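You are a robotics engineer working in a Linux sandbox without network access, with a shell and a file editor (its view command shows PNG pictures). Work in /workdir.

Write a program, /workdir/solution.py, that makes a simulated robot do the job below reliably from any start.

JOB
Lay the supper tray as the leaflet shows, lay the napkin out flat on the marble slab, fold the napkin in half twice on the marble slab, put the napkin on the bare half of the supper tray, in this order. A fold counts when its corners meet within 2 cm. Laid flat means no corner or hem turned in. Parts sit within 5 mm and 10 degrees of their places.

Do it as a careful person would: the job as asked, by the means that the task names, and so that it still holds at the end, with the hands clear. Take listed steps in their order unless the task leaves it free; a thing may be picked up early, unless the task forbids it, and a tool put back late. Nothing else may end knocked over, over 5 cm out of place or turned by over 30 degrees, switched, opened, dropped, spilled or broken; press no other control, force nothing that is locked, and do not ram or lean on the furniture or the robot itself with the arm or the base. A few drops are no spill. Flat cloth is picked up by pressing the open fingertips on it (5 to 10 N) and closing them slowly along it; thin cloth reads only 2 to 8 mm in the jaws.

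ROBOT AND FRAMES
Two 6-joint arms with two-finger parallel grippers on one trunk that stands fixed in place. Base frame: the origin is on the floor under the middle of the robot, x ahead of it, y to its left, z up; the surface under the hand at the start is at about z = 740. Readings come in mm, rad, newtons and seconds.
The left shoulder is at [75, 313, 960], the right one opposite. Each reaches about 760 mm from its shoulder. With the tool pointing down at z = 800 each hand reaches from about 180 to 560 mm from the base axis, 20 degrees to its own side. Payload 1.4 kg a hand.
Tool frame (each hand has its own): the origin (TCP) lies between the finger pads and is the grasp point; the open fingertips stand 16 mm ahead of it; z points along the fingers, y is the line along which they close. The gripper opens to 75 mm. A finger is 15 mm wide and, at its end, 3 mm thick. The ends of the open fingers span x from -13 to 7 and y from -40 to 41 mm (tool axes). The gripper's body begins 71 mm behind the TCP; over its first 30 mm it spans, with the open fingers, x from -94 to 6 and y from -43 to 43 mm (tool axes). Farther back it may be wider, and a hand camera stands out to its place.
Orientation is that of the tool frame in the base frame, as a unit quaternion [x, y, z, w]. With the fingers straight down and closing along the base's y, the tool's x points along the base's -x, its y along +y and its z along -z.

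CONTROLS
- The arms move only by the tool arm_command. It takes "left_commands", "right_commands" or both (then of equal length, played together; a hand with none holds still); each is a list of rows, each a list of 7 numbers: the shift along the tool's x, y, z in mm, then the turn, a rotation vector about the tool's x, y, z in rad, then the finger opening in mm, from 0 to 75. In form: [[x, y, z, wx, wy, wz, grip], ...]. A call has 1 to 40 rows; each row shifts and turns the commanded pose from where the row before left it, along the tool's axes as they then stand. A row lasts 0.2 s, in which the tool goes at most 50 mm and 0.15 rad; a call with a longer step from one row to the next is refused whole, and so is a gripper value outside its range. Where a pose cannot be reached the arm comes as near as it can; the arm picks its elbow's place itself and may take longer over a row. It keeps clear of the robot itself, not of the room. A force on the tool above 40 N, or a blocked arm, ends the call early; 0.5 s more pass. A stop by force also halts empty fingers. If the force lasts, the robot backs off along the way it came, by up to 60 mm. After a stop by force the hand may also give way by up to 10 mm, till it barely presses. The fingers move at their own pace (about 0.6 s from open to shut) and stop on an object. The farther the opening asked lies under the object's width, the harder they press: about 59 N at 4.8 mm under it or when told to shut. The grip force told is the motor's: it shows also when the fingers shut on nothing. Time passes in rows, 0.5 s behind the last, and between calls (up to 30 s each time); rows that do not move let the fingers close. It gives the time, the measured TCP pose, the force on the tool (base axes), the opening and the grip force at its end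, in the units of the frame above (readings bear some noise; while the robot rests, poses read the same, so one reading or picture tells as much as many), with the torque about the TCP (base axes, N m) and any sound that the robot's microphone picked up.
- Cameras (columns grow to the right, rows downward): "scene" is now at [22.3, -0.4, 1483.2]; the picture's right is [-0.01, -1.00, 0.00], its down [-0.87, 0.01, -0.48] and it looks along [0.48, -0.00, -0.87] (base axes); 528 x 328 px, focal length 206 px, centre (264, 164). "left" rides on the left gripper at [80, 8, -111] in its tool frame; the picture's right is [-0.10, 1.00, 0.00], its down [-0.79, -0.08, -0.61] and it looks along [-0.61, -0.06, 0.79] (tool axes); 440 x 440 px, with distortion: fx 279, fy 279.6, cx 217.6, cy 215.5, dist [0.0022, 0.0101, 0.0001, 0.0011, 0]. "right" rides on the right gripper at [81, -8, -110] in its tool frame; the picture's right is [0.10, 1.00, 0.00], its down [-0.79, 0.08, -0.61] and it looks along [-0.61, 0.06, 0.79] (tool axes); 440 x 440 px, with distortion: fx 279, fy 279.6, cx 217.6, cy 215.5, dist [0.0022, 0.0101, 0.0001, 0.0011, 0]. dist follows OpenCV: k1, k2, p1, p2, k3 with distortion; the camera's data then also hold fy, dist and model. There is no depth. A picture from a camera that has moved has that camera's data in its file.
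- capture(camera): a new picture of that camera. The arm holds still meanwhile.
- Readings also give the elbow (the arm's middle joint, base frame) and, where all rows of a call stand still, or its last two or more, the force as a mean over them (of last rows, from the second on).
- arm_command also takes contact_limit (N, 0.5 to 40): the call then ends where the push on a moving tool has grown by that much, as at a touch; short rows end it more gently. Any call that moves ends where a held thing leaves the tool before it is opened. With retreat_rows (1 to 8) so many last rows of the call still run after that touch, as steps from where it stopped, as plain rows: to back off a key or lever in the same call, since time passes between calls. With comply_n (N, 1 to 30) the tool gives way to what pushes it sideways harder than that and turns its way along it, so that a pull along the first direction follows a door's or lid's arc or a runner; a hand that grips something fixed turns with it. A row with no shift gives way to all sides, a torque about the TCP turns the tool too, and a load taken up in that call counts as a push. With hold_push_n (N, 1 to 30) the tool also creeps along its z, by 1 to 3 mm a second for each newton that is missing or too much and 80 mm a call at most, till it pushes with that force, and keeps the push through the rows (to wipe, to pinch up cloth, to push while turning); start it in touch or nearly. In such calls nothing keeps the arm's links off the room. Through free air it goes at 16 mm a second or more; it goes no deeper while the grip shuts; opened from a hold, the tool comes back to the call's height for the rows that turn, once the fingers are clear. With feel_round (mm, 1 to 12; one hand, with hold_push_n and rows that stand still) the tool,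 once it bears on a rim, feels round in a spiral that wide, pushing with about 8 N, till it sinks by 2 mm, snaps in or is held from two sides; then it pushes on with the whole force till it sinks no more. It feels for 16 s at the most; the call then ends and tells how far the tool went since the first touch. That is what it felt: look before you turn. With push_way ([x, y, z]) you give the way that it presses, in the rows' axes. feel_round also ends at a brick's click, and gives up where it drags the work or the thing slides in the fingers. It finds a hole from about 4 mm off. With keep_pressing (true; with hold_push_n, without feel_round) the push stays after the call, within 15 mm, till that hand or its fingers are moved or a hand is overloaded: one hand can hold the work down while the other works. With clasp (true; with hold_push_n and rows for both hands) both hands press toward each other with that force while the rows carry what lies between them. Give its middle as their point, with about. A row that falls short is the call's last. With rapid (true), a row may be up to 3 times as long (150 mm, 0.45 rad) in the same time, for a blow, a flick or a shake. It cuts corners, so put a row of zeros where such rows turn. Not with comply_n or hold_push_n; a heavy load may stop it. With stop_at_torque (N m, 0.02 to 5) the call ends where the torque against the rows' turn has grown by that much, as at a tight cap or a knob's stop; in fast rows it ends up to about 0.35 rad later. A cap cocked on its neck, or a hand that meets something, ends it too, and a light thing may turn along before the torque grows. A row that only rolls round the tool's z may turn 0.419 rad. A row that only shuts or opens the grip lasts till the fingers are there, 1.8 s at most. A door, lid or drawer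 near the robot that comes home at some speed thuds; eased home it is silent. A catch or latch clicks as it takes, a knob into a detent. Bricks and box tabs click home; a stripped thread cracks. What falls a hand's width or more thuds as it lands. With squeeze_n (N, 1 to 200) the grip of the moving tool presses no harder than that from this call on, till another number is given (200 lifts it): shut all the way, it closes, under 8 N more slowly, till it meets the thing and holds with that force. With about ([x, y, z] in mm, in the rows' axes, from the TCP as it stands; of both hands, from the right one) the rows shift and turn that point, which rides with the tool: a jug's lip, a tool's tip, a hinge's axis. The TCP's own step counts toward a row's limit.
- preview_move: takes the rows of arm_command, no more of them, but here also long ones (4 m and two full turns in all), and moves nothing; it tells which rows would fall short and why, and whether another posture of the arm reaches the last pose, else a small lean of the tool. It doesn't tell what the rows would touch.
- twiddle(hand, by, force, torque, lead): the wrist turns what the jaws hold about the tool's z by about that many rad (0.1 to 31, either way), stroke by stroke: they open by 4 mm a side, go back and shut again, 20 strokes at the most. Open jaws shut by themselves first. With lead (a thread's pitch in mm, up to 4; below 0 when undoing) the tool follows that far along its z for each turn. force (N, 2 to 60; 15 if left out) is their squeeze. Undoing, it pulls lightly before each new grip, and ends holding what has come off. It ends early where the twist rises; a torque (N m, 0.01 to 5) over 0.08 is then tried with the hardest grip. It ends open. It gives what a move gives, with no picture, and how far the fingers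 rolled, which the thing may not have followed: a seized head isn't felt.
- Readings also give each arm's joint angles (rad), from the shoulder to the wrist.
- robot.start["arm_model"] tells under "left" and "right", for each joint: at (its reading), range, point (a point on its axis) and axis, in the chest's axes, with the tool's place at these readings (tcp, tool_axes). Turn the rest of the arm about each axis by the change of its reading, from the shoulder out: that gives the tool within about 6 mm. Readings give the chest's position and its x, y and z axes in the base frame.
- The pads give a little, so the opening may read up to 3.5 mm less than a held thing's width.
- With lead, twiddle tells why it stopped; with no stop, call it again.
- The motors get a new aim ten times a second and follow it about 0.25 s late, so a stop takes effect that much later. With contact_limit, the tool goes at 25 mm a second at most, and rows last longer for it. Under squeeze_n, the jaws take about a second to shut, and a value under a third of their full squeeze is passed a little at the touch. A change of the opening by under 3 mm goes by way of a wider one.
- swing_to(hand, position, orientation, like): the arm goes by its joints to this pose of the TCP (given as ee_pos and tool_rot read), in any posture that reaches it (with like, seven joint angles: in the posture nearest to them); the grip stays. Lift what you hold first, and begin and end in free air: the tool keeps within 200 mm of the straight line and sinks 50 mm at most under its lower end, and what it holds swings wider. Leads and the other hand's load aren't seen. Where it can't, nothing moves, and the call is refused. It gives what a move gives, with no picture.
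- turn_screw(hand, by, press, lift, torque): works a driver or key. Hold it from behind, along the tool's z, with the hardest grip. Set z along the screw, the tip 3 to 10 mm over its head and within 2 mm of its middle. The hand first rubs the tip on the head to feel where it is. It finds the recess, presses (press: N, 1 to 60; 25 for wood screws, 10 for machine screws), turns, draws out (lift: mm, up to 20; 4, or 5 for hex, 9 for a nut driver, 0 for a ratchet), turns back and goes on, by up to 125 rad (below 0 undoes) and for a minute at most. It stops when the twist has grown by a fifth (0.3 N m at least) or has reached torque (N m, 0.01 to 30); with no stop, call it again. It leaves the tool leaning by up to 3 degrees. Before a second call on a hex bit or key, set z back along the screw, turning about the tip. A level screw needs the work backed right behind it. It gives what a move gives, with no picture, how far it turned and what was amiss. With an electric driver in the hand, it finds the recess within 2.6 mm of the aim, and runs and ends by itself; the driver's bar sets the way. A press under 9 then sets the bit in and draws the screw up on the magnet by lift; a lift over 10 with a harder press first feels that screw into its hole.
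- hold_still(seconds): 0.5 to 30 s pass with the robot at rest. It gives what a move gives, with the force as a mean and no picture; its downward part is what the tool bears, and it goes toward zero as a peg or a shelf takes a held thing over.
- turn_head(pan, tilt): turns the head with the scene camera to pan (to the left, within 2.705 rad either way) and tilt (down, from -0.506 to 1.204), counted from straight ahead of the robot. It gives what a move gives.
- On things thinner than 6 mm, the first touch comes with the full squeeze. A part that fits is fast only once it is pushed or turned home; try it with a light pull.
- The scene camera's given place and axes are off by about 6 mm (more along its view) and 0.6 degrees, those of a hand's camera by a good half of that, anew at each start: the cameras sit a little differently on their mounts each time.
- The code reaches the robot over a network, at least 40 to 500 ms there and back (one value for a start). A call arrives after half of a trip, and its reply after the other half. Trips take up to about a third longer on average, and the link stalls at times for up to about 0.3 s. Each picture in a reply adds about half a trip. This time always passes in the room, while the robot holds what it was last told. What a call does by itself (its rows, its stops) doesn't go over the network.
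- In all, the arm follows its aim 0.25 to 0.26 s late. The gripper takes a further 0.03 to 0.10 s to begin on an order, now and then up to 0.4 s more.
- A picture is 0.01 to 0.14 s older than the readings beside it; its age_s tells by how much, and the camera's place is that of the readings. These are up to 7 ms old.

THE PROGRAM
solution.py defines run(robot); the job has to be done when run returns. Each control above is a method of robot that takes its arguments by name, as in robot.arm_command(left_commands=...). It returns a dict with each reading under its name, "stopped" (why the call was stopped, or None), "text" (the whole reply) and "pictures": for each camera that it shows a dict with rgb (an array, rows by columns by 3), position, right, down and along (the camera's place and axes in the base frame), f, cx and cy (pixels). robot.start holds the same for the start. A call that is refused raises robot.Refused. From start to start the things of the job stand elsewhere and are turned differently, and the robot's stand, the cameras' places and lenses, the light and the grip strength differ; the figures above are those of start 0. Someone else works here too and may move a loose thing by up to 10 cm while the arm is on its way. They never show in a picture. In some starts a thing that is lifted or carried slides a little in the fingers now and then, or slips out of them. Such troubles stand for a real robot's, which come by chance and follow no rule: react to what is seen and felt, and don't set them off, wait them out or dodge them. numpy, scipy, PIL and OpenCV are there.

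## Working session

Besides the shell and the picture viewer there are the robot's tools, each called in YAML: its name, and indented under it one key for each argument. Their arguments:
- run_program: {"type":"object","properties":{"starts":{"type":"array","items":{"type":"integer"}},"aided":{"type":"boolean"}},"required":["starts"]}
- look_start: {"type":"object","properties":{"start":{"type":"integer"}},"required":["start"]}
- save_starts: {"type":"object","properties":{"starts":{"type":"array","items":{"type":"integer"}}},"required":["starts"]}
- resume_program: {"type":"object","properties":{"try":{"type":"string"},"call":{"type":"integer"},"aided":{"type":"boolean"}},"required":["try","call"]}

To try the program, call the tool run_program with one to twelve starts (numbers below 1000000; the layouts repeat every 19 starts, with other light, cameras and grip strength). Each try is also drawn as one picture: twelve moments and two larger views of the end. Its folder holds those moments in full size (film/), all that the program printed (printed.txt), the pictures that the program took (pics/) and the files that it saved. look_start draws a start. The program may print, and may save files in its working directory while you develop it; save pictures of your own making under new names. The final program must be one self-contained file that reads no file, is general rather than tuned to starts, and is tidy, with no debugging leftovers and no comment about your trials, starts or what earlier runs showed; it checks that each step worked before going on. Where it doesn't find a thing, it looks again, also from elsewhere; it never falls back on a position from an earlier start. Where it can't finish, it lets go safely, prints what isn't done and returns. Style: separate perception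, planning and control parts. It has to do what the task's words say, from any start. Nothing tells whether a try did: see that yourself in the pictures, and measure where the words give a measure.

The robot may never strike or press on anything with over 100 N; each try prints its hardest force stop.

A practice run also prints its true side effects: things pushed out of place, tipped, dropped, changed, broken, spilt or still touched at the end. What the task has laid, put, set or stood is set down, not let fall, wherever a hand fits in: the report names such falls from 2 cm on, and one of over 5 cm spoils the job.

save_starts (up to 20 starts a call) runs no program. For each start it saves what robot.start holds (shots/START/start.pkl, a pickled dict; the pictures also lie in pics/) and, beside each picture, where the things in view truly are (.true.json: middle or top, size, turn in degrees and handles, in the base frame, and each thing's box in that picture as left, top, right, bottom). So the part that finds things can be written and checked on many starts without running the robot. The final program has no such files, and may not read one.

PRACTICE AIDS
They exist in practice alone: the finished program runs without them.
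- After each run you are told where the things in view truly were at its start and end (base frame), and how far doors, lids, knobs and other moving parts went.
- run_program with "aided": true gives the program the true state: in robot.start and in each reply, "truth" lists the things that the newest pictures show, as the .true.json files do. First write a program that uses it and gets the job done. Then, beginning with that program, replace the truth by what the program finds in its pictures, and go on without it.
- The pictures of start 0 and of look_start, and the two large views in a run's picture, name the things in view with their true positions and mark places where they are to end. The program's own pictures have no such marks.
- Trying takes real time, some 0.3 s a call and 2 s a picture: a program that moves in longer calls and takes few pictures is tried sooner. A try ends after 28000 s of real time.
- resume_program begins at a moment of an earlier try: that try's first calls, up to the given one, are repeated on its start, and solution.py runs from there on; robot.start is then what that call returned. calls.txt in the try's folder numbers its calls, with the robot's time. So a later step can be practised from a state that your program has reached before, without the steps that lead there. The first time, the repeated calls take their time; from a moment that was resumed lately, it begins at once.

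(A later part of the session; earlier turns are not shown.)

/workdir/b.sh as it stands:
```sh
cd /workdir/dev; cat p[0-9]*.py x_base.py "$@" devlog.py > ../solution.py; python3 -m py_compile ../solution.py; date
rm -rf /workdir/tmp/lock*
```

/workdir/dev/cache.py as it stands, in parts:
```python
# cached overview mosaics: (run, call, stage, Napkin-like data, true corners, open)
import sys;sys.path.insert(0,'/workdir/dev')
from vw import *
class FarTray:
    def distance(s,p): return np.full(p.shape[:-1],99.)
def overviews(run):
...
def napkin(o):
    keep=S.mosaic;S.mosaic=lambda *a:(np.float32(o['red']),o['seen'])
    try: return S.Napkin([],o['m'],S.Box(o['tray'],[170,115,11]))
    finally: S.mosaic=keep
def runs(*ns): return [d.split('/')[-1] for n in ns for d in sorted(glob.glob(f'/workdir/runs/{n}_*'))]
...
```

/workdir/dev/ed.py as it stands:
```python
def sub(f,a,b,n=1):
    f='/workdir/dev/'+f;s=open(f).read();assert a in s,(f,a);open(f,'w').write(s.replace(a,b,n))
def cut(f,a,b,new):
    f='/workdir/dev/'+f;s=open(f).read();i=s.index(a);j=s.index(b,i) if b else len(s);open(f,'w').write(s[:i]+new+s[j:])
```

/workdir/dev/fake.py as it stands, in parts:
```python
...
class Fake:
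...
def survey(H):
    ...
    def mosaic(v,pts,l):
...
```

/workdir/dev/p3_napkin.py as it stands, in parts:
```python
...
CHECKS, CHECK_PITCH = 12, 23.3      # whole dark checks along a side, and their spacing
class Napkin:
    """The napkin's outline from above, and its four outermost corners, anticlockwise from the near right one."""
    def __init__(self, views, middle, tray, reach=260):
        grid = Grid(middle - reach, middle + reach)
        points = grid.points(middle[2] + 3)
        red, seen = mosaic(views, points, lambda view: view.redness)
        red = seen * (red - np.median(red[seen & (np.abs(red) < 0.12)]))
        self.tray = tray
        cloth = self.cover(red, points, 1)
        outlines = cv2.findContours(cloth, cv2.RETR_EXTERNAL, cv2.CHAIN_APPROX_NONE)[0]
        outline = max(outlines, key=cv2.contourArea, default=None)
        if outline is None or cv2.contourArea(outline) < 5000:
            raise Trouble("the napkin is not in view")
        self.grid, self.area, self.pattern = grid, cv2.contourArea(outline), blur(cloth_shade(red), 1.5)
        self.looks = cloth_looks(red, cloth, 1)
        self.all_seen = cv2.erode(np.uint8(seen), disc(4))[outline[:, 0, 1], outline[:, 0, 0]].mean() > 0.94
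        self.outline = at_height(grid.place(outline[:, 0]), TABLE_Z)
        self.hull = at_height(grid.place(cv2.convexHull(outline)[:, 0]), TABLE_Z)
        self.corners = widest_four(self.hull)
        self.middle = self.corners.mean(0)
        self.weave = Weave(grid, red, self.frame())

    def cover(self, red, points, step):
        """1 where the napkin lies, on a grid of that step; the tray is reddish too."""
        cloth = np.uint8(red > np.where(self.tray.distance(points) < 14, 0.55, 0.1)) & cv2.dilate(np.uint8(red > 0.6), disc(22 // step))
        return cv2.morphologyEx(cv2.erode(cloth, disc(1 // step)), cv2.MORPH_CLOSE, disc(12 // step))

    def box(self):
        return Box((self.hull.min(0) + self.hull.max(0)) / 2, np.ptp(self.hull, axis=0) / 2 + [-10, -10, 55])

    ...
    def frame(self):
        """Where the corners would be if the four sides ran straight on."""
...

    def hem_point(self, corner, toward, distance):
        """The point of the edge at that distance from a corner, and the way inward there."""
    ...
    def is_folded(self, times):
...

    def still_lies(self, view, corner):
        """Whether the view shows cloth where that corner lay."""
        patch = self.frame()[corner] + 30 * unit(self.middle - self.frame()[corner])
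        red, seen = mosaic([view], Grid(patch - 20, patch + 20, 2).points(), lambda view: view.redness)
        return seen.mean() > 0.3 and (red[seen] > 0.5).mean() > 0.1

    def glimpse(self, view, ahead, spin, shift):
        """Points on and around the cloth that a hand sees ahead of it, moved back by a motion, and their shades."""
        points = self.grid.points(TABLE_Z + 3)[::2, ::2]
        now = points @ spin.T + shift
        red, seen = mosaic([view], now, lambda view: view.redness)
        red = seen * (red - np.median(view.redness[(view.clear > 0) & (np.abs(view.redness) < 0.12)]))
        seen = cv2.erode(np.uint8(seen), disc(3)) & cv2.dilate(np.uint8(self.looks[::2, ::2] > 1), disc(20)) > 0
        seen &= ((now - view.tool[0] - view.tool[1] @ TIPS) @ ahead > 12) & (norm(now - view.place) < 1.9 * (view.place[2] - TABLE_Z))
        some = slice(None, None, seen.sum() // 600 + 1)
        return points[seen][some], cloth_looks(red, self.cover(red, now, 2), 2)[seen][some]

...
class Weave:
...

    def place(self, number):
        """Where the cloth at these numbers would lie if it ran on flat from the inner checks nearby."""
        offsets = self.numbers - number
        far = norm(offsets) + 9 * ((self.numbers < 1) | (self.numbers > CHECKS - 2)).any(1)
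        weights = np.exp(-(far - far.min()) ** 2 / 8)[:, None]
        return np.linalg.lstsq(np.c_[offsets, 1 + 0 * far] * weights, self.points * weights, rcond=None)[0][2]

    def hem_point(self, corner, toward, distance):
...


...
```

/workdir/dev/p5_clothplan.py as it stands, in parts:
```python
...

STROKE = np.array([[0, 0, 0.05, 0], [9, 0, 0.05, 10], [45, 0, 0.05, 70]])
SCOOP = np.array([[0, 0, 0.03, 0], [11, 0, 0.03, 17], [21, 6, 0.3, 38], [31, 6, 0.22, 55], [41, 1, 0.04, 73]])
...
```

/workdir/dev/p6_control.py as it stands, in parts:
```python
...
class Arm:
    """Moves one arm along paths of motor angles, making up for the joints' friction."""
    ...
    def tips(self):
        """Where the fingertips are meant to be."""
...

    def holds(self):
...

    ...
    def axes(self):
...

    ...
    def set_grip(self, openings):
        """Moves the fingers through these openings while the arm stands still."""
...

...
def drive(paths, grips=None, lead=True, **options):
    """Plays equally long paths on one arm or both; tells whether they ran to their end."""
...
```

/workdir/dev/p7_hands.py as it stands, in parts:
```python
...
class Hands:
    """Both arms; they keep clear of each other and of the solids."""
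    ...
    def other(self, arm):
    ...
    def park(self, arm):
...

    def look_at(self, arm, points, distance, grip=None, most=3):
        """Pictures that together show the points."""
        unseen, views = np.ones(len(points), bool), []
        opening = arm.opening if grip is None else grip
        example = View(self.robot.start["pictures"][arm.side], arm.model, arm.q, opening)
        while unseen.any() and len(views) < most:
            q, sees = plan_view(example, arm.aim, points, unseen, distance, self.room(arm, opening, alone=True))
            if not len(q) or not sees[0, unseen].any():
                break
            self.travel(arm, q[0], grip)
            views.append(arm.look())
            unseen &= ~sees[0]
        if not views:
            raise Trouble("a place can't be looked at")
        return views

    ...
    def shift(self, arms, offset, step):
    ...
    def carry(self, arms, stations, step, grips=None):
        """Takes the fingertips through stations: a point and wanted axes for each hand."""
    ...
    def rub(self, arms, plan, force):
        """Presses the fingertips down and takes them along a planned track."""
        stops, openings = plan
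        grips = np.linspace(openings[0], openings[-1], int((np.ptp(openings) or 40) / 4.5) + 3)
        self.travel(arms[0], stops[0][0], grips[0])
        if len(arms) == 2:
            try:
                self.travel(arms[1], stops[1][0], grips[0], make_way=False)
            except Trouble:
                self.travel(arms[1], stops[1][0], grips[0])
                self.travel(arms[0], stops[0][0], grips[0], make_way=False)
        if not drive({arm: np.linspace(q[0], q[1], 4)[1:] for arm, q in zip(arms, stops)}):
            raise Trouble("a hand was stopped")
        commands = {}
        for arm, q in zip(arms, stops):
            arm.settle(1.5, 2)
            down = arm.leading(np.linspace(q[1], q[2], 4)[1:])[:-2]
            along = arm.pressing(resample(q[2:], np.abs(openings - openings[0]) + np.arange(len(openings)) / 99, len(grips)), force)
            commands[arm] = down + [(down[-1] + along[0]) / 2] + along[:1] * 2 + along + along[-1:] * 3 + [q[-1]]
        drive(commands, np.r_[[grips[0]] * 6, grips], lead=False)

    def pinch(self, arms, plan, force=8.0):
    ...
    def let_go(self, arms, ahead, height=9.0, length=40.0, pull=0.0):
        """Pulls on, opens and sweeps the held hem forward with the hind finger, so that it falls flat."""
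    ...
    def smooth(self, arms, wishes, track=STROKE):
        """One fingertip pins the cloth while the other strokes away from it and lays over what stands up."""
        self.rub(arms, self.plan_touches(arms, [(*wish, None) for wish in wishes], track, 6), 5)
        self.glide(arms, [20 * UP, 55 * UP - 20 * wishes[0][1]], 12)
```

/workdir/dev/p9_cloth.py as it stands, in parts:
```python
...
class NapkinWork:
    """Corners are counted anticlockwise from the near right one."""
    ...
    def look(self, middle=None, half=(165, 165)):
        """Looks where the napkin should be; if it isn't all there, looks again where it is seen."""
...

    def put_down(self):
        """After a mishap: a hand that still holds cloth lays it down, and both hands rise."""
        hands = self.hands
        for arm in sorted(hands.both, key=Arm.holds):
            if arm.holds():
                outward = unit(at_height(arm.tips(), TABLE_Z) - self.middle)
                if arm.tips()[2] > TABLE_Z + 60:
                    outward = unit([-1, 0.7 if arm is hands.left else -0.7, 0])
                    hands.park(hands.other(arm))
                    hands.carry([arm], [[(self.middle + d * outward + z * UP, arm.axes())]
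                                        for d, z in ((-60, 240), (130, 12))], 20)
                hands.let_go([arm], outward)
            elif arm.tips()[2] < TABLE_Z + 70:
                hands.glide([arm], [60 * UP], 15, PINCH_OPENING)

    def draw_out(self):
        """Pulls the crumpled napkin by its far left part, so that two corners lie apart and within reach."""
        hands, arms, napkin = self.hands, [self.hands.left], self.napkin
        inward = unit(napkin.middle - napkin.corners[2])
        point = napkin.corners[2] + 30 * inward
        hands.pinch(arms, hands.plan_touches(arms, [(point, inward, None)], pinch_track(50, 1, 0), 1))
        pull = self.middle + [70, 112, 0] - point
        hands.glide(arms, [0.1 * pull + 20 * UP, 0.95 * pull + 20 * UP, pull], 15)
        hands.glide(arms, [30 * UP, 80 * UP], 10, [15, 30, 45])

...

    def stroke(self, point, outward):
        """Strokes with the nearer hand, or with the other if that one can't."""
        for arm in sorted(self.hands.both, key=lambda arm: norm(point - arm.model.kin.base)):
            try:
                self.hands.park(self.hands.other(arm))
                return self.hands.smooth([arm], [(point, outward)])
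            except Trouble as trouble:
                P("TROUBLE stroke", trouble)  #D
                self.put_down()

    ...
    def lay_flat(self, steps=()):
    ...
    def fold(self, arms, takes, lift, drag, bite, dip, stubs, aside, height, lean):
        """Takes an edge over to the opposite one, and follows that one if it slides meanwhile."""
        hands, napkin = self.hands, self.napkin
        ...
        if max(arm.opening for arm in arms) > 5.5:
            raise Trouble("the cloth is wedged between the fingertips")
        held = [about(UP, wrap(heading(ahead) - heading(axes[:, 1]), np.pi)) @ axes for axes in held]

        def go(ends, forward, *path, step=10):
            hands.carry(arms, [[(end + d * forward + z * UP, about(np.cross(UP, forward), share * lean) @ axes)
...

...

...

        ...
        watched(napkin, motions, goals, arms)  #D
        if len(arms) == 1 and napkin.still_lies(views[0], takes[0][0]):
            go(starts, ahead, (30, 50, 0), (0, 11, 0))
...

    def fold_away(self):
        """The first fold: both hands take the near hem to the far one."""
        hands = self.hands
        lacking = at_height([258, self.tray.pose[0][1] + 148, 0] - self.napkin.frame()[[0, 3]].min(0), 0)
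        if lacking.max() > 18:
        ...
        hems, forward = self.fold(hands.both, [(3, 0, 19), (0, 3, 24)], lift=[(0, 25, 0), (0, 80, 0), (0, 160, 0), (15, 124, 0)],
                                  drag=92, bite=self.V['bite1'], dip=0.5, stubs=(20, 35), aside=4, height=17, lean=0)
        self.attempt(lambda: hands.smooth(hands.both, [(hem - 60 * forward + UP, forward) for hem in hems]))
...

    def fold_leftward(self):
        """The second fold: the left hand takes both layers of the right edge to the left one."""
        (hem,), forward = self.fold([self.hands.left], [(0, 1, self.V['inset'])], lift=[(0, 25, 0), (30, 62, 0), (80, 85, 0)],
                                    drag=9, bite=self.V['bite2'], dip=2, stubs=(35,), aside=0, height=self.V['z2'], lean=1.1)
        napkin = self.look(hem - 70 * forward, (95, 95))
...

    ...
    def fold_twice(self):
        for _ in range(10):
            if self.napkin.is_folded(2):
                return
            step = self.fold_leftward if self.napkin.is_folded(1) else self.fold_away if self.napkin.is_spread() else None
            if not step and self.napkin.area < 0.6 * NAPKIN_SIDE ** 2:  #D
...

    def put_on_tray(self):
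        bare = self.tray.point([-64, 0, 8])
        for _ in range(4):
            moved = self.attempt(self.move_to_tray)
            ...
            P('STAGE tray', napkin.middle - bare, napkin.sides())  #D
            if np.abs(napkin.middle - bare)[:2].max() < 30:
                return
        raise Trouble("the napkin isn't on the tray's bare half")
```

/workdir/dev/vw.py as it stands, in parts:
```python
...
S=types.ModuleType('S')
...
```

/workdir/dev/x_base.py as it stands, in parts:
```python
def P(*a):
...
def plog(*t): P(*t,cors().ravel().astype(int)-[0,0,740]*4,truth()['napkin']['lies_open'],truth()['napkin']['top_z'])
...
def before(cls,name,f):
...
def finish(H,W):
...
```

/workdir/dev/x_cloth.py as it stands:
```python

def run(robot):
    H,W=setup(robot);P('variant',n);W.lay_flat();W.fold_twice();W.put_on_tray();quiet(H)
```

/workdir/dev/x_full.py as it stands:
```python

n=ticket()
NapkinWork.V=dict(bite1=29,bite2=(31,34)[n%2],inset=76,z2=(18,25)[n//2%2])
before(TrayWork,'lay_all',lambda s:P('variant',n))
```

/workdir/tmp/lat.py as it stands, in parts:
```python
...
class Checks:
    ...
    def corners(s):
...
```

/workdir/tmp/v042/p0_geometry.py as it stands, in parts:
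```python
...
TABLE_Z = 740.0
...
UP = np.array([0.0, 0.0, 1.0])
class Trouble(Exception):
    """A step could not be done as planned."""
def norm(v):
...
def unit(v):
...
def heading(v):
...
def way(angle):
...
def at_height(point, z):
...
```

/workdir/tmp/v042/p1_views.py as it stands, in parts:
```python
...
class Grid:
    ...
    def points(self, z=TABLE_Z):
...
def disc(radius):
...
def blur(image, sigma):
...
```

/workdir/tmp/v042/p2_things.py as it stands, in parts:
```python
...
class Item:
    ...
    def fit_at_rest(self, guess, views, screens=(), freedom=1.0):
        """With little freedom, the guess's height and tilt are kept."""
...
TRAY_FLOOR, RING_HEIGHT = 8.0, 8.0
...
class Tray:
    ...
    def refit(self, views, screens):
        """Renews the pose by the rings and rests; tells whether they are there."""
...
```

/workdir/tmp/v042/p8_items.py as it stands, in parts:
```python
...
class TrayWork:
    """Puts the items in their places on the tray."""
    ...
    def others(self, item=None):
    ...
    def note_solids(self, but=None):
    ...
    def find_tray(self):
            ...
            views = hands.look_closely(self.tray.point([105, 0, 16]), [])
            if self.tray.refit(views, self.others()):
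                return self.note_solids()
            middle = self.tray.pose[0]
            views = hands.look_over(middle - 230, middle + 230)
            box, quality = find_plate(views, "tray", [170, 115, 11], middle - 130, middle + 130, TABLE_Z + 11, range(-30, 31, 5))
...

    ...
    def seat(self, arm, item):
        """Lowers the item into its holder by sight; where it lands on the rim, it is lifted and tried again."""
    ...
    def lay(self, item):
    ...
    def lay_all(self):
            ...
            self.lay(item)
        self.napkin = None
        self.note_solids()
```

```bash
cd /workdir/dev; grep -n "def fit_at_rest" -A14 p2_things.py; cat > /tmp/e.py <<'E'
import sys;sys.path.insert(0,'/workdir/dev')
from ed import *
sub('p3_napkin.py','''        red, seen = mosaic(views, points, lambda view: view.redness)
        red = seen * (red - np.median(red[seen & (np.abs(red) < 0.12)]))
        self.tray = tray
        cloth = self.cover(red, points, 1)
''','''        red, seen = mosaic(views, points, lambda view: view.redness)
        red = seen * (red - np.median(red[seen & (np.abs(red) < 0.12)]))
        self.tray, self.level = tray, middle[2]
        cloth = self.cover(views, red, points, 1)
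''')
cut('p3_napkin.py','    def cover(','    def box(','''    def cover(self, views, red, points, step):
        """1 where the napkin lies, on a grid of that step. The tray is as red as its stripes, but more yellow."""
        yellow, _ = mosaic(views, points, lambda view: view.warmth - view.redness - view.model.white @ [1, -1])
        tray = (self.tray.distance(points) < 14) & (yellow > 0.22)
        cloth = np.uint8(red > np.where(tray, 0.55, 0.1)) & cv2.dilate(np.uint8(red > 0.6), disc(22 // step))
        return cv2.morphologyEx(cv2.erode(cloth, disc(1 // step)), cv2.MORPH_CLOSE, disc(12 // step))

''')
sub('p3_napkin.py','self.cover(red, now, 2)','self.cover([view], red, now, 2)')
sub('p3_napkin.py','self.tray, self.level = tray, middle[2]','self.tray = tray')
sub('p3_napkin.py','    def still_lies(','''    def shortfall(self, corner, toward, flat, times):
        """How far the top layer stays inside the outline beside a corner, the outline's point there, and the way inward.

        flat is the weave as it was before the napkin was folded so many times."""
        hems = flat.corners[3 - corner] * [-1, 1] if times == 1 else flat.corners[1] * [1, -1]
        expected = self.weave.number(self.frame().mean(0)) + [2.95, 2.9 if times == 2 else 6.2 * (2 * corner - 3)]
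        number = hems + np.round(expected - hems) + unit(flat.corners[toward] - flat.corners[corner])
        point, inward = self.hem_point(corner, toward, CHECK_PITCH + 4)
        return (self.weave.place(number) - point) @ inward, point, inward

    def still_lies(''')
sub('p3_napkin.py','    def place(self, number):','''    def number(self, point):
        return self.numbers[0] + self.ways @ (point - self.points[0]) / CHECK_PITCH ** 2

    def place(self, number):''')
sub('p5_clothplan.py','STROKE =','''def shuffle_track(gap):
    """The front finger stands on a lower layer that shows by this gap; the hind one draws the top layer toward it."""
    opening, closing = gap + 12, gap + 6
    return np.array([[0, 0, 0, opening], [closing / 2, 0, 0, opening - closing]])


STROKE =''')
sub('p7_hands.py','int((np.ptp(openings) or 40) / 4.5) + 3','int((np.ptp(openings) or 40) / 4) + 2')
sub('p7_hands.py','''        drive(commands, np.r_[[grips[0]] * 6, grips], lead=False)
''','''        if not drive(commands, np.r_[[grips[0]] * 6, grips], lead=False):
            raise Trouble("a hand was stopped")
''')
sub('p7_hands.py','55 * UP - 20 * wishes[0][1]], 12)','55 * UP - 20 * wishes[0][1]], 12, max(track[-1, 3], 11))')
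sub('p9_cloth.py','def stroke(self, point, outward):','def stroke(self, point, outward, track=STROKE):')
sub('p9_cloth.py','[(point, outward)])','[(point, outward)], track)')
sub('p9_cloth.py','''    def fold_away(self):
        """The first fold: both hands take the near hem to the far one."""
        hands = self.hands
''','''    def even_up(self, times, level=TABLE_Z, allowed=7):
        """Works the top layer outward wherever it stays short of the lower ones at the corners."""
        places = [(2, 1), (2, 3), (1, 2), (1, 0)][:4 // times]
        for _ in range(3):
            P('GAPS', np.round([self.napkin.shortfall(*place, self.flat, times)[0] for place in places]))  #D
            gap, point, inward = max((self.napkin.shortfall(*place, self.flat, times) for place in places), key=lambda found: found[0])
            if gap < allowed or not self.napkin.is_folded(times):
                break
            point = at_height(point, level + 1)
            plog('even', round(gap), np.round(inward[:2]))  #D
            if self.V['fence'] and gap < 14:  #D
                self.stroke(point + (gap / 2 + 1) * inward, -inward, np.array([[0, 0, -.05, gap + 11], [gap / 2 + 4, 0, -.05, 3]]))  #D
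            else:  #D
                self.stroke(point + (gap + 11.5 - min(gap, 18) / 2) * inward, -inward, shuffle_track(min(gap, 18)))
            self.look(at_height(self.napkin.middle, level), (95, 25 + 140 / times))
        P('STAGE even%d' % (times + (level > TABLE_Z)))  #D

    def fold_away(self):
        """The first fold: both hands take the near hem to the far one."""
        hands, self.flat = self.hands, self.napkin.weave
''')
sub('p9_cloth.py',"bite=self.V['bite1'], dip=0.5, stubs=(20, 35), aside=4","bite=29, dip=0.5, stubs=(19, 42), aside=0")
sub('p9_cloth.py','''        (hem,), forward = self.fold([self.hands.left], [(0, 1, self.V['inset'])], lift=[(0, 25, 0), (30, 62, 0), (80, 85, 0)],
                                    drag=9, bite=self.V['bite2'], dip=2, stubs=(35,), aside=0,''','''        self.even_up(1)
        (hem,), forward = self.fold([self.hands.left], [(0, 1, 76)], lift=[(0, 25, 0), (30, 62, 0), (80, 85, 0)],
                                    drag=9, bite=32, dip=2, stubs=(36,), aside=-2,''')
sub('p9_cloth.py','''            if self.napkin.is_folded(2):
                return
''','''            if self.napkin.is_folded(2):
                return self.even_up(2)
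''')
sub('p9_cloth.py','''.max() < 30:
                return
''','''.max() < 30:
                return self.even_up(2, bare[2])
''')
sub('cache.py',"keep=S.mosaic;S.mosaic=lambda *a:(np.float32(o['red']),o['seen'])","""L=np.log(S.blur(cv2.imdecode(o['rgb'],1),.7)+6);y=L@[0,2,-2];m=o['seen']&(np.abs(o['red'])<.1)&(L[...,1]>4.6)
    it=iter([np.float32(o['red']),y-np.percentile(y[m],15)-.02]);keep=S.mosaic;S.mosaic=lambda *a:(next(it),o['seen'])""")
E
python3 /tmp/e.py; cat > t_gap.py <<'E'
from cache import *
for r in runs(*sys.argv[1:]):
    if not os.path.exists(f'/workdir/runs/{r}/log.pkl'): continue
    A=overviews(r);fl=[o for o in A if o['stage']=='flat'];s=f'{r[9:]:>4}'
    C=fl[-1]['C'];I=np.argsort(S.heading(C-C.mean(0))%(2*np.pi));N0=napkin(fl[-1])
    for st in('fold1','ironed','tray'):
        O=[o for o in A if o['stage']==st]
        if not O: continue
        o=O[-1];C=o['C'][I];N=napkin(o);t=1+(st!='fold1');s+=f' | {int(N.is_folded(t))}'
        for a,b in[(2,1),(2,3),(1,2),(1,0)][:4//t]:
            g,p,i=N.shortfall(a,b,N0.weave,t);e=((C[3]-C[:3])@i).max() if t==2 else (C[1]-C[0])@i if a==2 else (C[2]-C[3])@i
            s+=f' {g:3.0f}/{e:<3.0f}'
    print(s)
E
python3 t_gap.py 044 042
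```

```text
201:    def fit_at_rest(self, guess, views, screens=(), freedom=1.0):
202-        """With little freedom, the guess's height and tilt are kept."""
203-        upright = guess[1][2, 2] > 0.7
204-        spread = [10, 10, 5 * freedom] + ([0.12 * freedom ** 2] * 2 + [1e-3] if upright else [1e-3, 0.06 * freedom, 0.3])
205-        return fit_shape(self.shape, guess, views, spread, about(UP, heading(guess[1][:, 2])), screens)
206-
207-    def fit_in_hand(self, held, view, screens):
208-        """Its pose, given the one that it had in the tool's axes, and whether it has plainly slid from that."""
209-        guess, frame = compose(view.tool, held), about(UP, heading(view.tool[1][:, 1]) - np.pi / 2)
210-        kept, quality = fit_shape(self.shape, guess, [view], [1, 0.5, 0.3, 0.005, 0.006, 0.005], frame, screens, (6, 3, 1.2))
211-        pose, better = fit_shape(self.shape, guess, [view], [2, 0.5, 6, 0.01, 0.2, 0.01], frame, screens, (18, 10, 5, 2.5, 1.2))
212-        return (pose, True) if better > max(1.15 * quality + 0.03, 0.2) else (kept, False)
213-
214-    def settled(self, pose, views, levels, screens):
215-        """Its pose at rest on one of the levels, unless the pictures plainly show it leaning or raised."""
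 211 | 1  -6/10  -12/-5  -14/-8   18/6   | 1   3/18    7/24  | 0  -4/11   17/14 
 212 | 0   7/76   11/17   15/-47  13/-3 
 216 | 1  23/13   12/-8    7/-4   11/3   | 1   4/7    11/20  | 1   3/8    15/25 
 217 | 1  10/-4  -13/2     7/-11  10/6   | 1   1/7     6/3   | 1   2/4    11/9  
 230 | 1  14/8   -14/-13   6/1    11/11  | 1   7/5     9/8   | 1   1/3     7/9  
 231 | 1 -14/-2  -13/-4  -14/2    11/1   | 1   2/5     4/5   | 1   0/4     9/8  
 235 | 1  -4/7    13/-11 -14/-9    9/1   | 1   6/12   -0/7   | 1   3/9     1/6  
 236 | 1   5/15  -14/-9  -13/-7   14/5   | 1  17/22   -1/3   | 0  16/21    4/7  
 254 | 1  14/4    11/-13   6/-3   10/6   | 1   2/0     0/5   | 0   7/-1    1/6  
 255 | 1   8/-6   11/5    12/3     8/-1  | 1  -6/3    14/40  | 0  -8/-5   29/47 
 273 | 1  -8/1   -10/-4  -14/-11   9/3   | 1   1/8     1/4   | 1   4/6    24/18 
 274 | 1  10/-2   11/-1    9/-7   11/2   | 1   2/7     1/4   | 1   3/8     8/8  
 114 | 1   3/20    7/-10 -11/-3   16/5   | 0  22/30   11/80  | 0 -11/38   10/88 
 115 | 1   5/14  -13/-8   -8/-1   11/0   | 1   1/-8    0/10  | 1  -1/-9    4/10 
 118 | 1   9/-0   10/-10   6/-18  14/13  | 1   8/15   -2/-5  | 1   7/11   -2/-0 
 119 | 1  10/3    12/-6    4/1    17/10  | 1   7/9     5/3   | 1   7/7    14/13 
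 120 | 1  13/7    11/-10   1/-31  15/9   | 1  25/32    2/4   | 0  19/22    8/9  
 123 | 1   8/-10 -13/8     7/-2   11/-6  | 0 290/69  389/83  | 0  13/65   17/94 
 125 | 0 403/-22 459/18  407/230 -179/72  | 0 470/7   401/10 
 126 | 1 -11/3   -15/-3   -8/2    11/6   | 1   0/-1    0/3   | 0  -1/-3   15/10 
 129 | 1  15/10    9/-12   6/-8   13/9   | 1   6/9    23/19  | 1   5/6    20/18 
 130 | 1  17/9    11/-15  10/-15  15/9   | 1  18/23   10/8   | 1  15/19   14/12 
 132 | 1  -2/10   10/-0   -9/5     9/-3  | 1   1/6     2/2   | 1   2/8    -4/17 
```

```bash
cd /workdir/dev; cat > /tmp/e.py <<'E'
import sys;sys.path.insert(0,'/workdir/dev')
from ed import *
sub('p3_napkin.py','flat.corners[3 - corner] *','flat.corners[3 * corner - 3] *')
sub('p9_cloth.py','if gap < allowed or not self.napkin.is_folded(times):','if not allowed < gap < 45:')
sub('p9_cloth.py','''        if len(arms) == 1 and napkin.still_lies(''','''        if len(arms) == 1 and napkin.still_lies(''')
sub('p9_cloth.py','''            raise Trouble("the cloth is wedged between the fingertips")
''','''            raise Trouble("the cloth is wedged between the fingertips")
        if len(arms) == 1 and arms[0].opening < 1.85 and self.mishaps < 2:
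            raise Trouble("the fingers hold one layer only")
''')
sub('p8_items.py','''            if self.tray.refit(views, self.others()):
                return self.note_solids()
''','''            if self.tray.refit(views, self.others()):
                self.note_solids()
                return views
''')
sub('p8_items.py','''        self.napkin = None
        self.note_solids()
''','''        self.napkin = None
        self.note_solids()

    def check_all(self):
        """Looks at the laid tray again, and lays anew what has left its place."""
        views = self.find_tray()
        for item in self.items:
            item.pose = self.tray.seat(item)
        self.note_solids()
        fits = [item.fit_at_rest(item.pose, views, self.others(item), 0.1) for item in self.items]
        P('CHECK', [(round(quality, 2), round(norm(pose[0] - item.pose[0]), 1)) for item, (pose, quality) in zip(self.items, fits)])  #D
        for item, (pose, quality) in zip(self.items, fits):
            if quality < 0.5 * self.SURE or norm(pose[0] - item.pose[0]) > 7:
                self.lay(item)
''')
sub('p7_hands.py','''    def look_at(self''','''    def withdraw(self):
        """Opens both hands and takes them away from the work."""
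        for arm in self.both:
            with suppress(Trouble, self.robot.Refused):
                arm.set_grip([min(arm.opening + 20, 75)] * 3)
                self.park(arm)

    def look_at(self''')
cut('p9z_job.py','def run(robot):',None,'''def run(robot):
    hands = Hands(robot)
    undone = ["lay the tray", "lay the napkin flat", "fold it twice", "put it on the tray", "check the tray"]
    try:
        table, views = survey(hands)
        tray_work = TrayWork(hands, table, views)
        tray_work.lay_all()
        undone.pop(0)
        napkin_work = NapkinWork(hands, table, tray_work.tray)
        napkin_work.lay_flat()
        undone.pop(0)
        napkin_work.fold_twice()
        undone.pop(0)
        tray_work.check_all()
        napkin_work.put_on(tray_work.tray)
        undone.pop(0)
        tray_work.check_all()
    except (Trouble, robot.Refused) as trouble:
        print(f"Not done: {', '.join(undone)} ({trouble})")
    finally:
        hands.withdraw()
    finish(hands, tray_work)  #D
''')
sub('p9_cloth.py','''    def put_on_tray(self):
        bare = self.tray.point([-64, 0, 8])
''','''    def put_on(self, tray):
        self.tray, bare = tray, tray.point([-64, 0, TRAY_FLOOR])
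''')
sub('x_cloth.py','W.put_on_tray()','W.put_on(W.tray)')
cut('x_full.py','NapkinWork.V','before(',"NapkinWork.V=dict(fence=n%2,z2=(25,31)[n//2%2])\n")
E
python3 /tmp/e.py; grep -n "^TRAY_FLOOR" p*.py; cat fake.py; cd ..; sh b.sh x_full.py x_cloth.py
```

```text
p2_things.py:227:TRAY_FLOOR, RING_HEIGHT = 8.0, 8.0
# kinematic stand-in for dry runs of the planning code
import sys,pickle,json,glob,numpy as np,os
sys.path.insert(0,'/workdir');import solution as S
from scipy.spatial.transform import Rotation
class Fake:
    class Refused(Exception):pass
    def __init__(s,n):
        s.start=pickle.load(open(f'/workdir/shots/{n}/start.pkl','rb'))
        s.start['truth']=sum([json.load(open(f))['things'] for f in glob.glob(f'/workdir/shots/{n}/pics/*.true.json')],[])
        s.k={h:S.Kinematics(s.start,h) for h in('left','right')};s.p={h:s.k[h].pose(s.k[h].at) for h in s.k};s.r=dict(s.start);s.t=0
    def rep(s):
        for h in s.k: s.r[h+'_joint angles']=np.insert(s.k[h].solve(*s.p[h]),2,0)
        return dict(s.r,pictures={})
    def swing_to(s,hand,position,orientation,like=None): s.p[hand]=np.array(position),Rotation.from_quat(orientation).as_matrix();return s.rep()
    def arm_command(s,**kw):
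        for h in s.k:
            for r in kw.get(h+'_commands',[]):
                p,R=s.p[h];s.p[h]=p+R@r[:3],R@S.turn(r[3:6]);s.r[h+'_opening']=max(r[6],1.5*(p[2]<770 or s.r[h+'_opening']==1.5))
        return s.rep()
    def capture(s,camera): return s.start
    def hold_still(s,seconds): return s.rep()
S.Calibration.solve=lambda s:0;S.Calibration.add=lambda s,v:0
import cv2
ST=[0]
S.Napkin.still_lies=lambda *a:False
S.Napkin.still_lies=lambda *a:False
for nm in('draw_out','spread','fold','move_to_tray'): S.after(S.NapkinWork,nm,lambda *a:ST.__setitem__(0,ST[0]+1))
S.Napkin.motion=lambda s,v,a,R,t,*x:(R,t)
def survey(H):
    T=S.truth();t=np.array(T['supper tray']['centre']);tb=H.table=S.Table.__new__(S.Table);B=S.Box
    tb.tray=B(t,[170,115,11]);tb.slab=B(t+[15,330,-12],[200,200,0]);tb.board=B(T['serving board']['centre'],[135,80,5]);tb.leaflet=B(t+[330,330,120],[148,210,1],S.about([0,1,0],-1.1));tb.wall=B(t+[0,1125,0],[2000,200,2000]);tb.unknown=B(t-[0,830,0],[600,500,160])
    return tb,[]
S.survey=survey
def look(s,*a,old=S.NapkinWork.look):
    m=s.middle[:2]-[6+110*(ST[0]>3),0] if ST[0]<6 else a[0][:2];sl=s.slab[:2];h=144;S.truth()['napkin']['lies_open']=1
    sq=lambda a,b,c,d:m+np.array([[a,c],[b,c],[b,d],[a,d]])
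    poly=[sl+np.array([[-68,-119],[60,-20],[35,75],[-150,40],[-150,-20],[-125,-80]]),m+np.array([[-20,-90],[120,30],[125,170],[-70,140],[-75,0]]),sq(-h,h,-h,110),sq(-h,h,-h,h),sq(0,h,-h,h),sq(0,h,0,h),sq(-72,72,-72,72)][ST[0]]
    def mosaic(v,pts,l):
        im=np.zeros(pts.shape[:2],'f4');cv2.fillPoly(im,[np.int32(poly-pts[0,0,:2])[:,::-1].copy()],1);u=(pts[...,:2]-m+h)/23.3;return np.float32(im*(.17+.7*(np.sin(np.pi*u)**2).prod(-1))),im>-1
    S.mosaic=mosaic;return old(s,*a)
S.NapkinWork.look=look
os.chdir('/workdir/tmp')
for n in sys.argv[1:]:
    ST[0]=int(os.environ.get('ST',0));open('out.txt','w');F=Fake(int(n));F.start['time_s']=9*ST[0];S.run(F);t=open('out.txt').read();print(n,[l.split(')] [')[0].replace('1.5, ','').replace('pinch ','') for l in t.split('\n') if ' pinch ' in l or 'TROUB' in l],t[t.find('Traceback'):][-300:])
os.system('rm -rf /workdir/tmp/lock*')
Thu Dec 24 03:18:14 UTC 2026
```

```bash
cd /workdir/dev; python3 t_gap.py 044 042 | cut -c1-45
```

```text
 211 | 1   7/10    1/-5   -0/-8    6/6   | 1 
 212 | 0  -1/76   -1/17    9/-47  -1/-3 
 216 | 1  14/13    2/-8   -4/-4   -0/3   | 1 
 217 | 1  -1/-4    0/2    -4/-11  -0/6   | 1 
 230 | 1   3/8    -1/-13  -5/1     2/11  | 1 
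 231 | 1  -1/-2    1/-4   -2/2    -0/1   | 1 
 235 | 1  10/7     1/-11  -1/-9   -1/1   | 1 
 236 | 1  17/15   -0/-9   -0/-7    3/5   | 1 
 254 | 1   3/4     0/-13  -5/-3   -1/6   | 1 
 255 | 1  -2/-6    1/5     2/3    -3/-1  | 1 
 273 | 1   4/1     2/-4   -2/-11  -1/3   | 1 
 274 | 1  -1/-2    1/-1   -2/-7    0/2   | 1 
 114 | 1  18/20   -3/-10   0/-3    4/5   | 0 
 115 | 1  17/14   -0/-8    5/-1    0/0   | 1 
 118 | 1  -0/-0   -0/-10  -5/-18   6/13  | 1 
 119 | 1   1/3     1/-6   -7/1     7/10  | 1 
 120 | 1   4/7     0/-10 -10/-31   3/9   | 1 
 123 | 1  -3/-10   0/8    -3/-2    1/-6  | 0 
 125 | 0 406/-22 461/18  407/230 -179/72  | 0
 126 | 1   3/3    -1/-3    3/2    -0/6   | 1 
 129 | 1   6/10   -2/-12  -5/-8    3/9   | 1 
 130 | 1   8/9     1/-15   1/-15   4/9   | 1 
 132 | 1  11/10   -1/-0    4/5    -2/-3  | 1 
```

```bash
cd /workdir; timeout 550 python3 dev/fake.py 8 3 2>&1 | tail -8; grep -n "GAPS\|even\|TROUB" tmp/out.txt | cut -c1-80
```

```text
real time 11 cpu 29 MB 322
3 ['13 [(-38, 0', '28 [(88, 0), (105, 40', '60 [(0, 15), (52, 15', '88 [(90, 0), (89, 35', '123 [(0, 0', '123 TROUBLE the fingers hold one layer only [None, None]'] n.py", line 1714, in carry
    paths = plan_carry([a.model for a in arms], [a.aim for a in arms], stations, self.obstacles(arms), step)
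  File "/workdir/solution.py", line 1414, in plan_carry
    raise Trouble("the napkin can't be carried there")
solution.Trouble: the napkin can't be carried there


26:117 GAPS [ 7. -4.  7. -1.]
27:117 STAGE even1
29:123 TROUBLE the fingers hold one layer only [None, None]
```

```bash
cd /workdir/dev; cat > /tmp/e.py <<'E'
import sys;sys.path.insert(0,'/workdir/dev')
from ed import *
cut('p9_cloth.py','    def put_down(','    def draw_out(','''    def lay_down(self, arm):
        hands, closing = self.hands, way(heading(arm.axes()[:, 1]))
        outward = closing * np.sign(closing @ (arm.tips() - self.napkin.middle))
        if arm.tips()[2] > TABLE_Z + 60:
            outward = unit([-1, 0.7 if arm is hands.left else -0.7, 0])
            hands.park(hands.other(arm))
            hands.carry([arm], [[(self.middle + d * outward + z * UP, arm.axes())] for d, z in ((-60, 240), (130, 12))], 20)
        hands.let_go([arm], outward)

    def put_down(self):
        """After a mishap: a hand that still holds cloth lays it down, and both hands rise."""
        for arm in sorted(self.hands.both, key=Arm.holds):
            if arm.holds():
                with suppress(Trouble):
                    self.lay_down(arm)
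            if arm.holds() or arm.tips()[2] < TABLE_Z + 65:
                arm.set_grip([15, 30, 45])
                with suppress(Trouble):
                    self.hands.shift([arm], 55 * UP, 12)

''')
sub('fake.py',"max(r[6],1.5*(p[2]<770 or s.r[h+'_opening']==1.5))","max(r[6],2.5*(p[2]<770 or s.r[h+'_opening']==2.5))")
sub('fake.py',"S.Napkin.still_lies=lambda *a:False\n","S.Napkin.shortfall=lambda s,*a,o=S.Napkin.shortfall:(np.random.uniform(0,22),*o(s,*a)[1:])\n")
E
python3 /tmp/e.py; cd ..; sh b.sh x_full.py x_cloth.py; timeout 550 python3 dev/fake.py 8 3 9 2>&1 | tail -12; grep -n "GAPS\|even\|TROUB" tmp/out.txt | cut -c1-80
```

```text
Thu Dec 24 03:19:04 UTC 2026
real time 20 cpu 20 MB 333
8 ['13 [(2.5, -39, 0', '28 [(2.5, 88, -14), (2.5, 120, 10', '60 [(2.5, -22, 20), (2.5, -22, -9', '88 [(2.5, -89, 5), (2.5, 90, 5', '153 [(2.5, 0, 0', '213 [(2.5, -45, 0'] 

real time 20 cpu 40 MB 333
3 ['13 [(2.5, -38, 0', '28 [(2.5, 88, 0), (2.5, 105, 40', '60 [(2.5, 0, 15), (2.5, 52, 15', '88 [(2.5, 90, 0), (2.5, 89, 35', '153 [(2.5, 0, 0', '213 [(2.5, -44, 0'] 

real time 20 cpu 60 MB 333
9 ['13 [(2.5, -38, 0', '28 [(2.5, 88, 0), (2.5, 98, 40', '60 [(2.5, 0, 20), (2.5, 45, 15', '88 [(2.5, 90, 0), (2.5, 90, 40', '153 [(2.5, 0, 0', '213 [(2.5, -44, 0'] 

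26:117 GAPS [ 7. 17.  3.  1.]
27:117 even 15 [-1. -0.] [453 341   1 463 216   1 396 161   1 319 309   1] 1 800
30:127 GAPS [14. 13. 10. 15.]
31:127 even 21 [-1.  0.] [453 341   1 463 216   1 396 161   1 319 309   1] 1 800
34:137 GAPS [ 6. 13. 11. 16.]
35:137 even 7 [-0.  1.] [453 341   1 463 216   1 396 161   1 319 309   1] 1 800.
38:147 STAGE even1
50:177 GAPS [20. 18.]
51:177 even 20 [-1. -0.] [453 341   1 463 216   1 396 161   1 319 309   1] 1 800
54:187 GAPS [8. 4.]
55:187 even 21 [ 0. -1.] [453 341   1 463 216   1 396 161   1 319 309   1] 1 800
58:197 GAPS [17.  2.]
59:197 even 11 [ 0. -1.] [453 341   1 463 216   1 396 161   1 319 309   1] 1 800
62:207 STAGE even2
68:226 GAPS [17. 19.]
69:226 even 20 [ 0. -1.] [453 341   1 463 216   1 396 161   1 319 309   1] 1 800
72:238 GAPS [12.  2.]
73:238 even 19 [ 0. -1.] [453 341   1 463 216   1 396 161   1 319 309   1] 1 800
76:250 GAPS [0. 4.]
77:250 even 21 [-1.  0.] [453 341   1 463 216   1 396 161   1 319 309   1] 1 800
80:262 STAGE even3
```

```bash
cd /workdir; sed -i 's/allowed=7/allowed=6/' dev/p9_cloth.py; sh b.sh x_full.py x_cloth.py
```

```text
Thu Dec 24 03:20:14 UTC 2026
```

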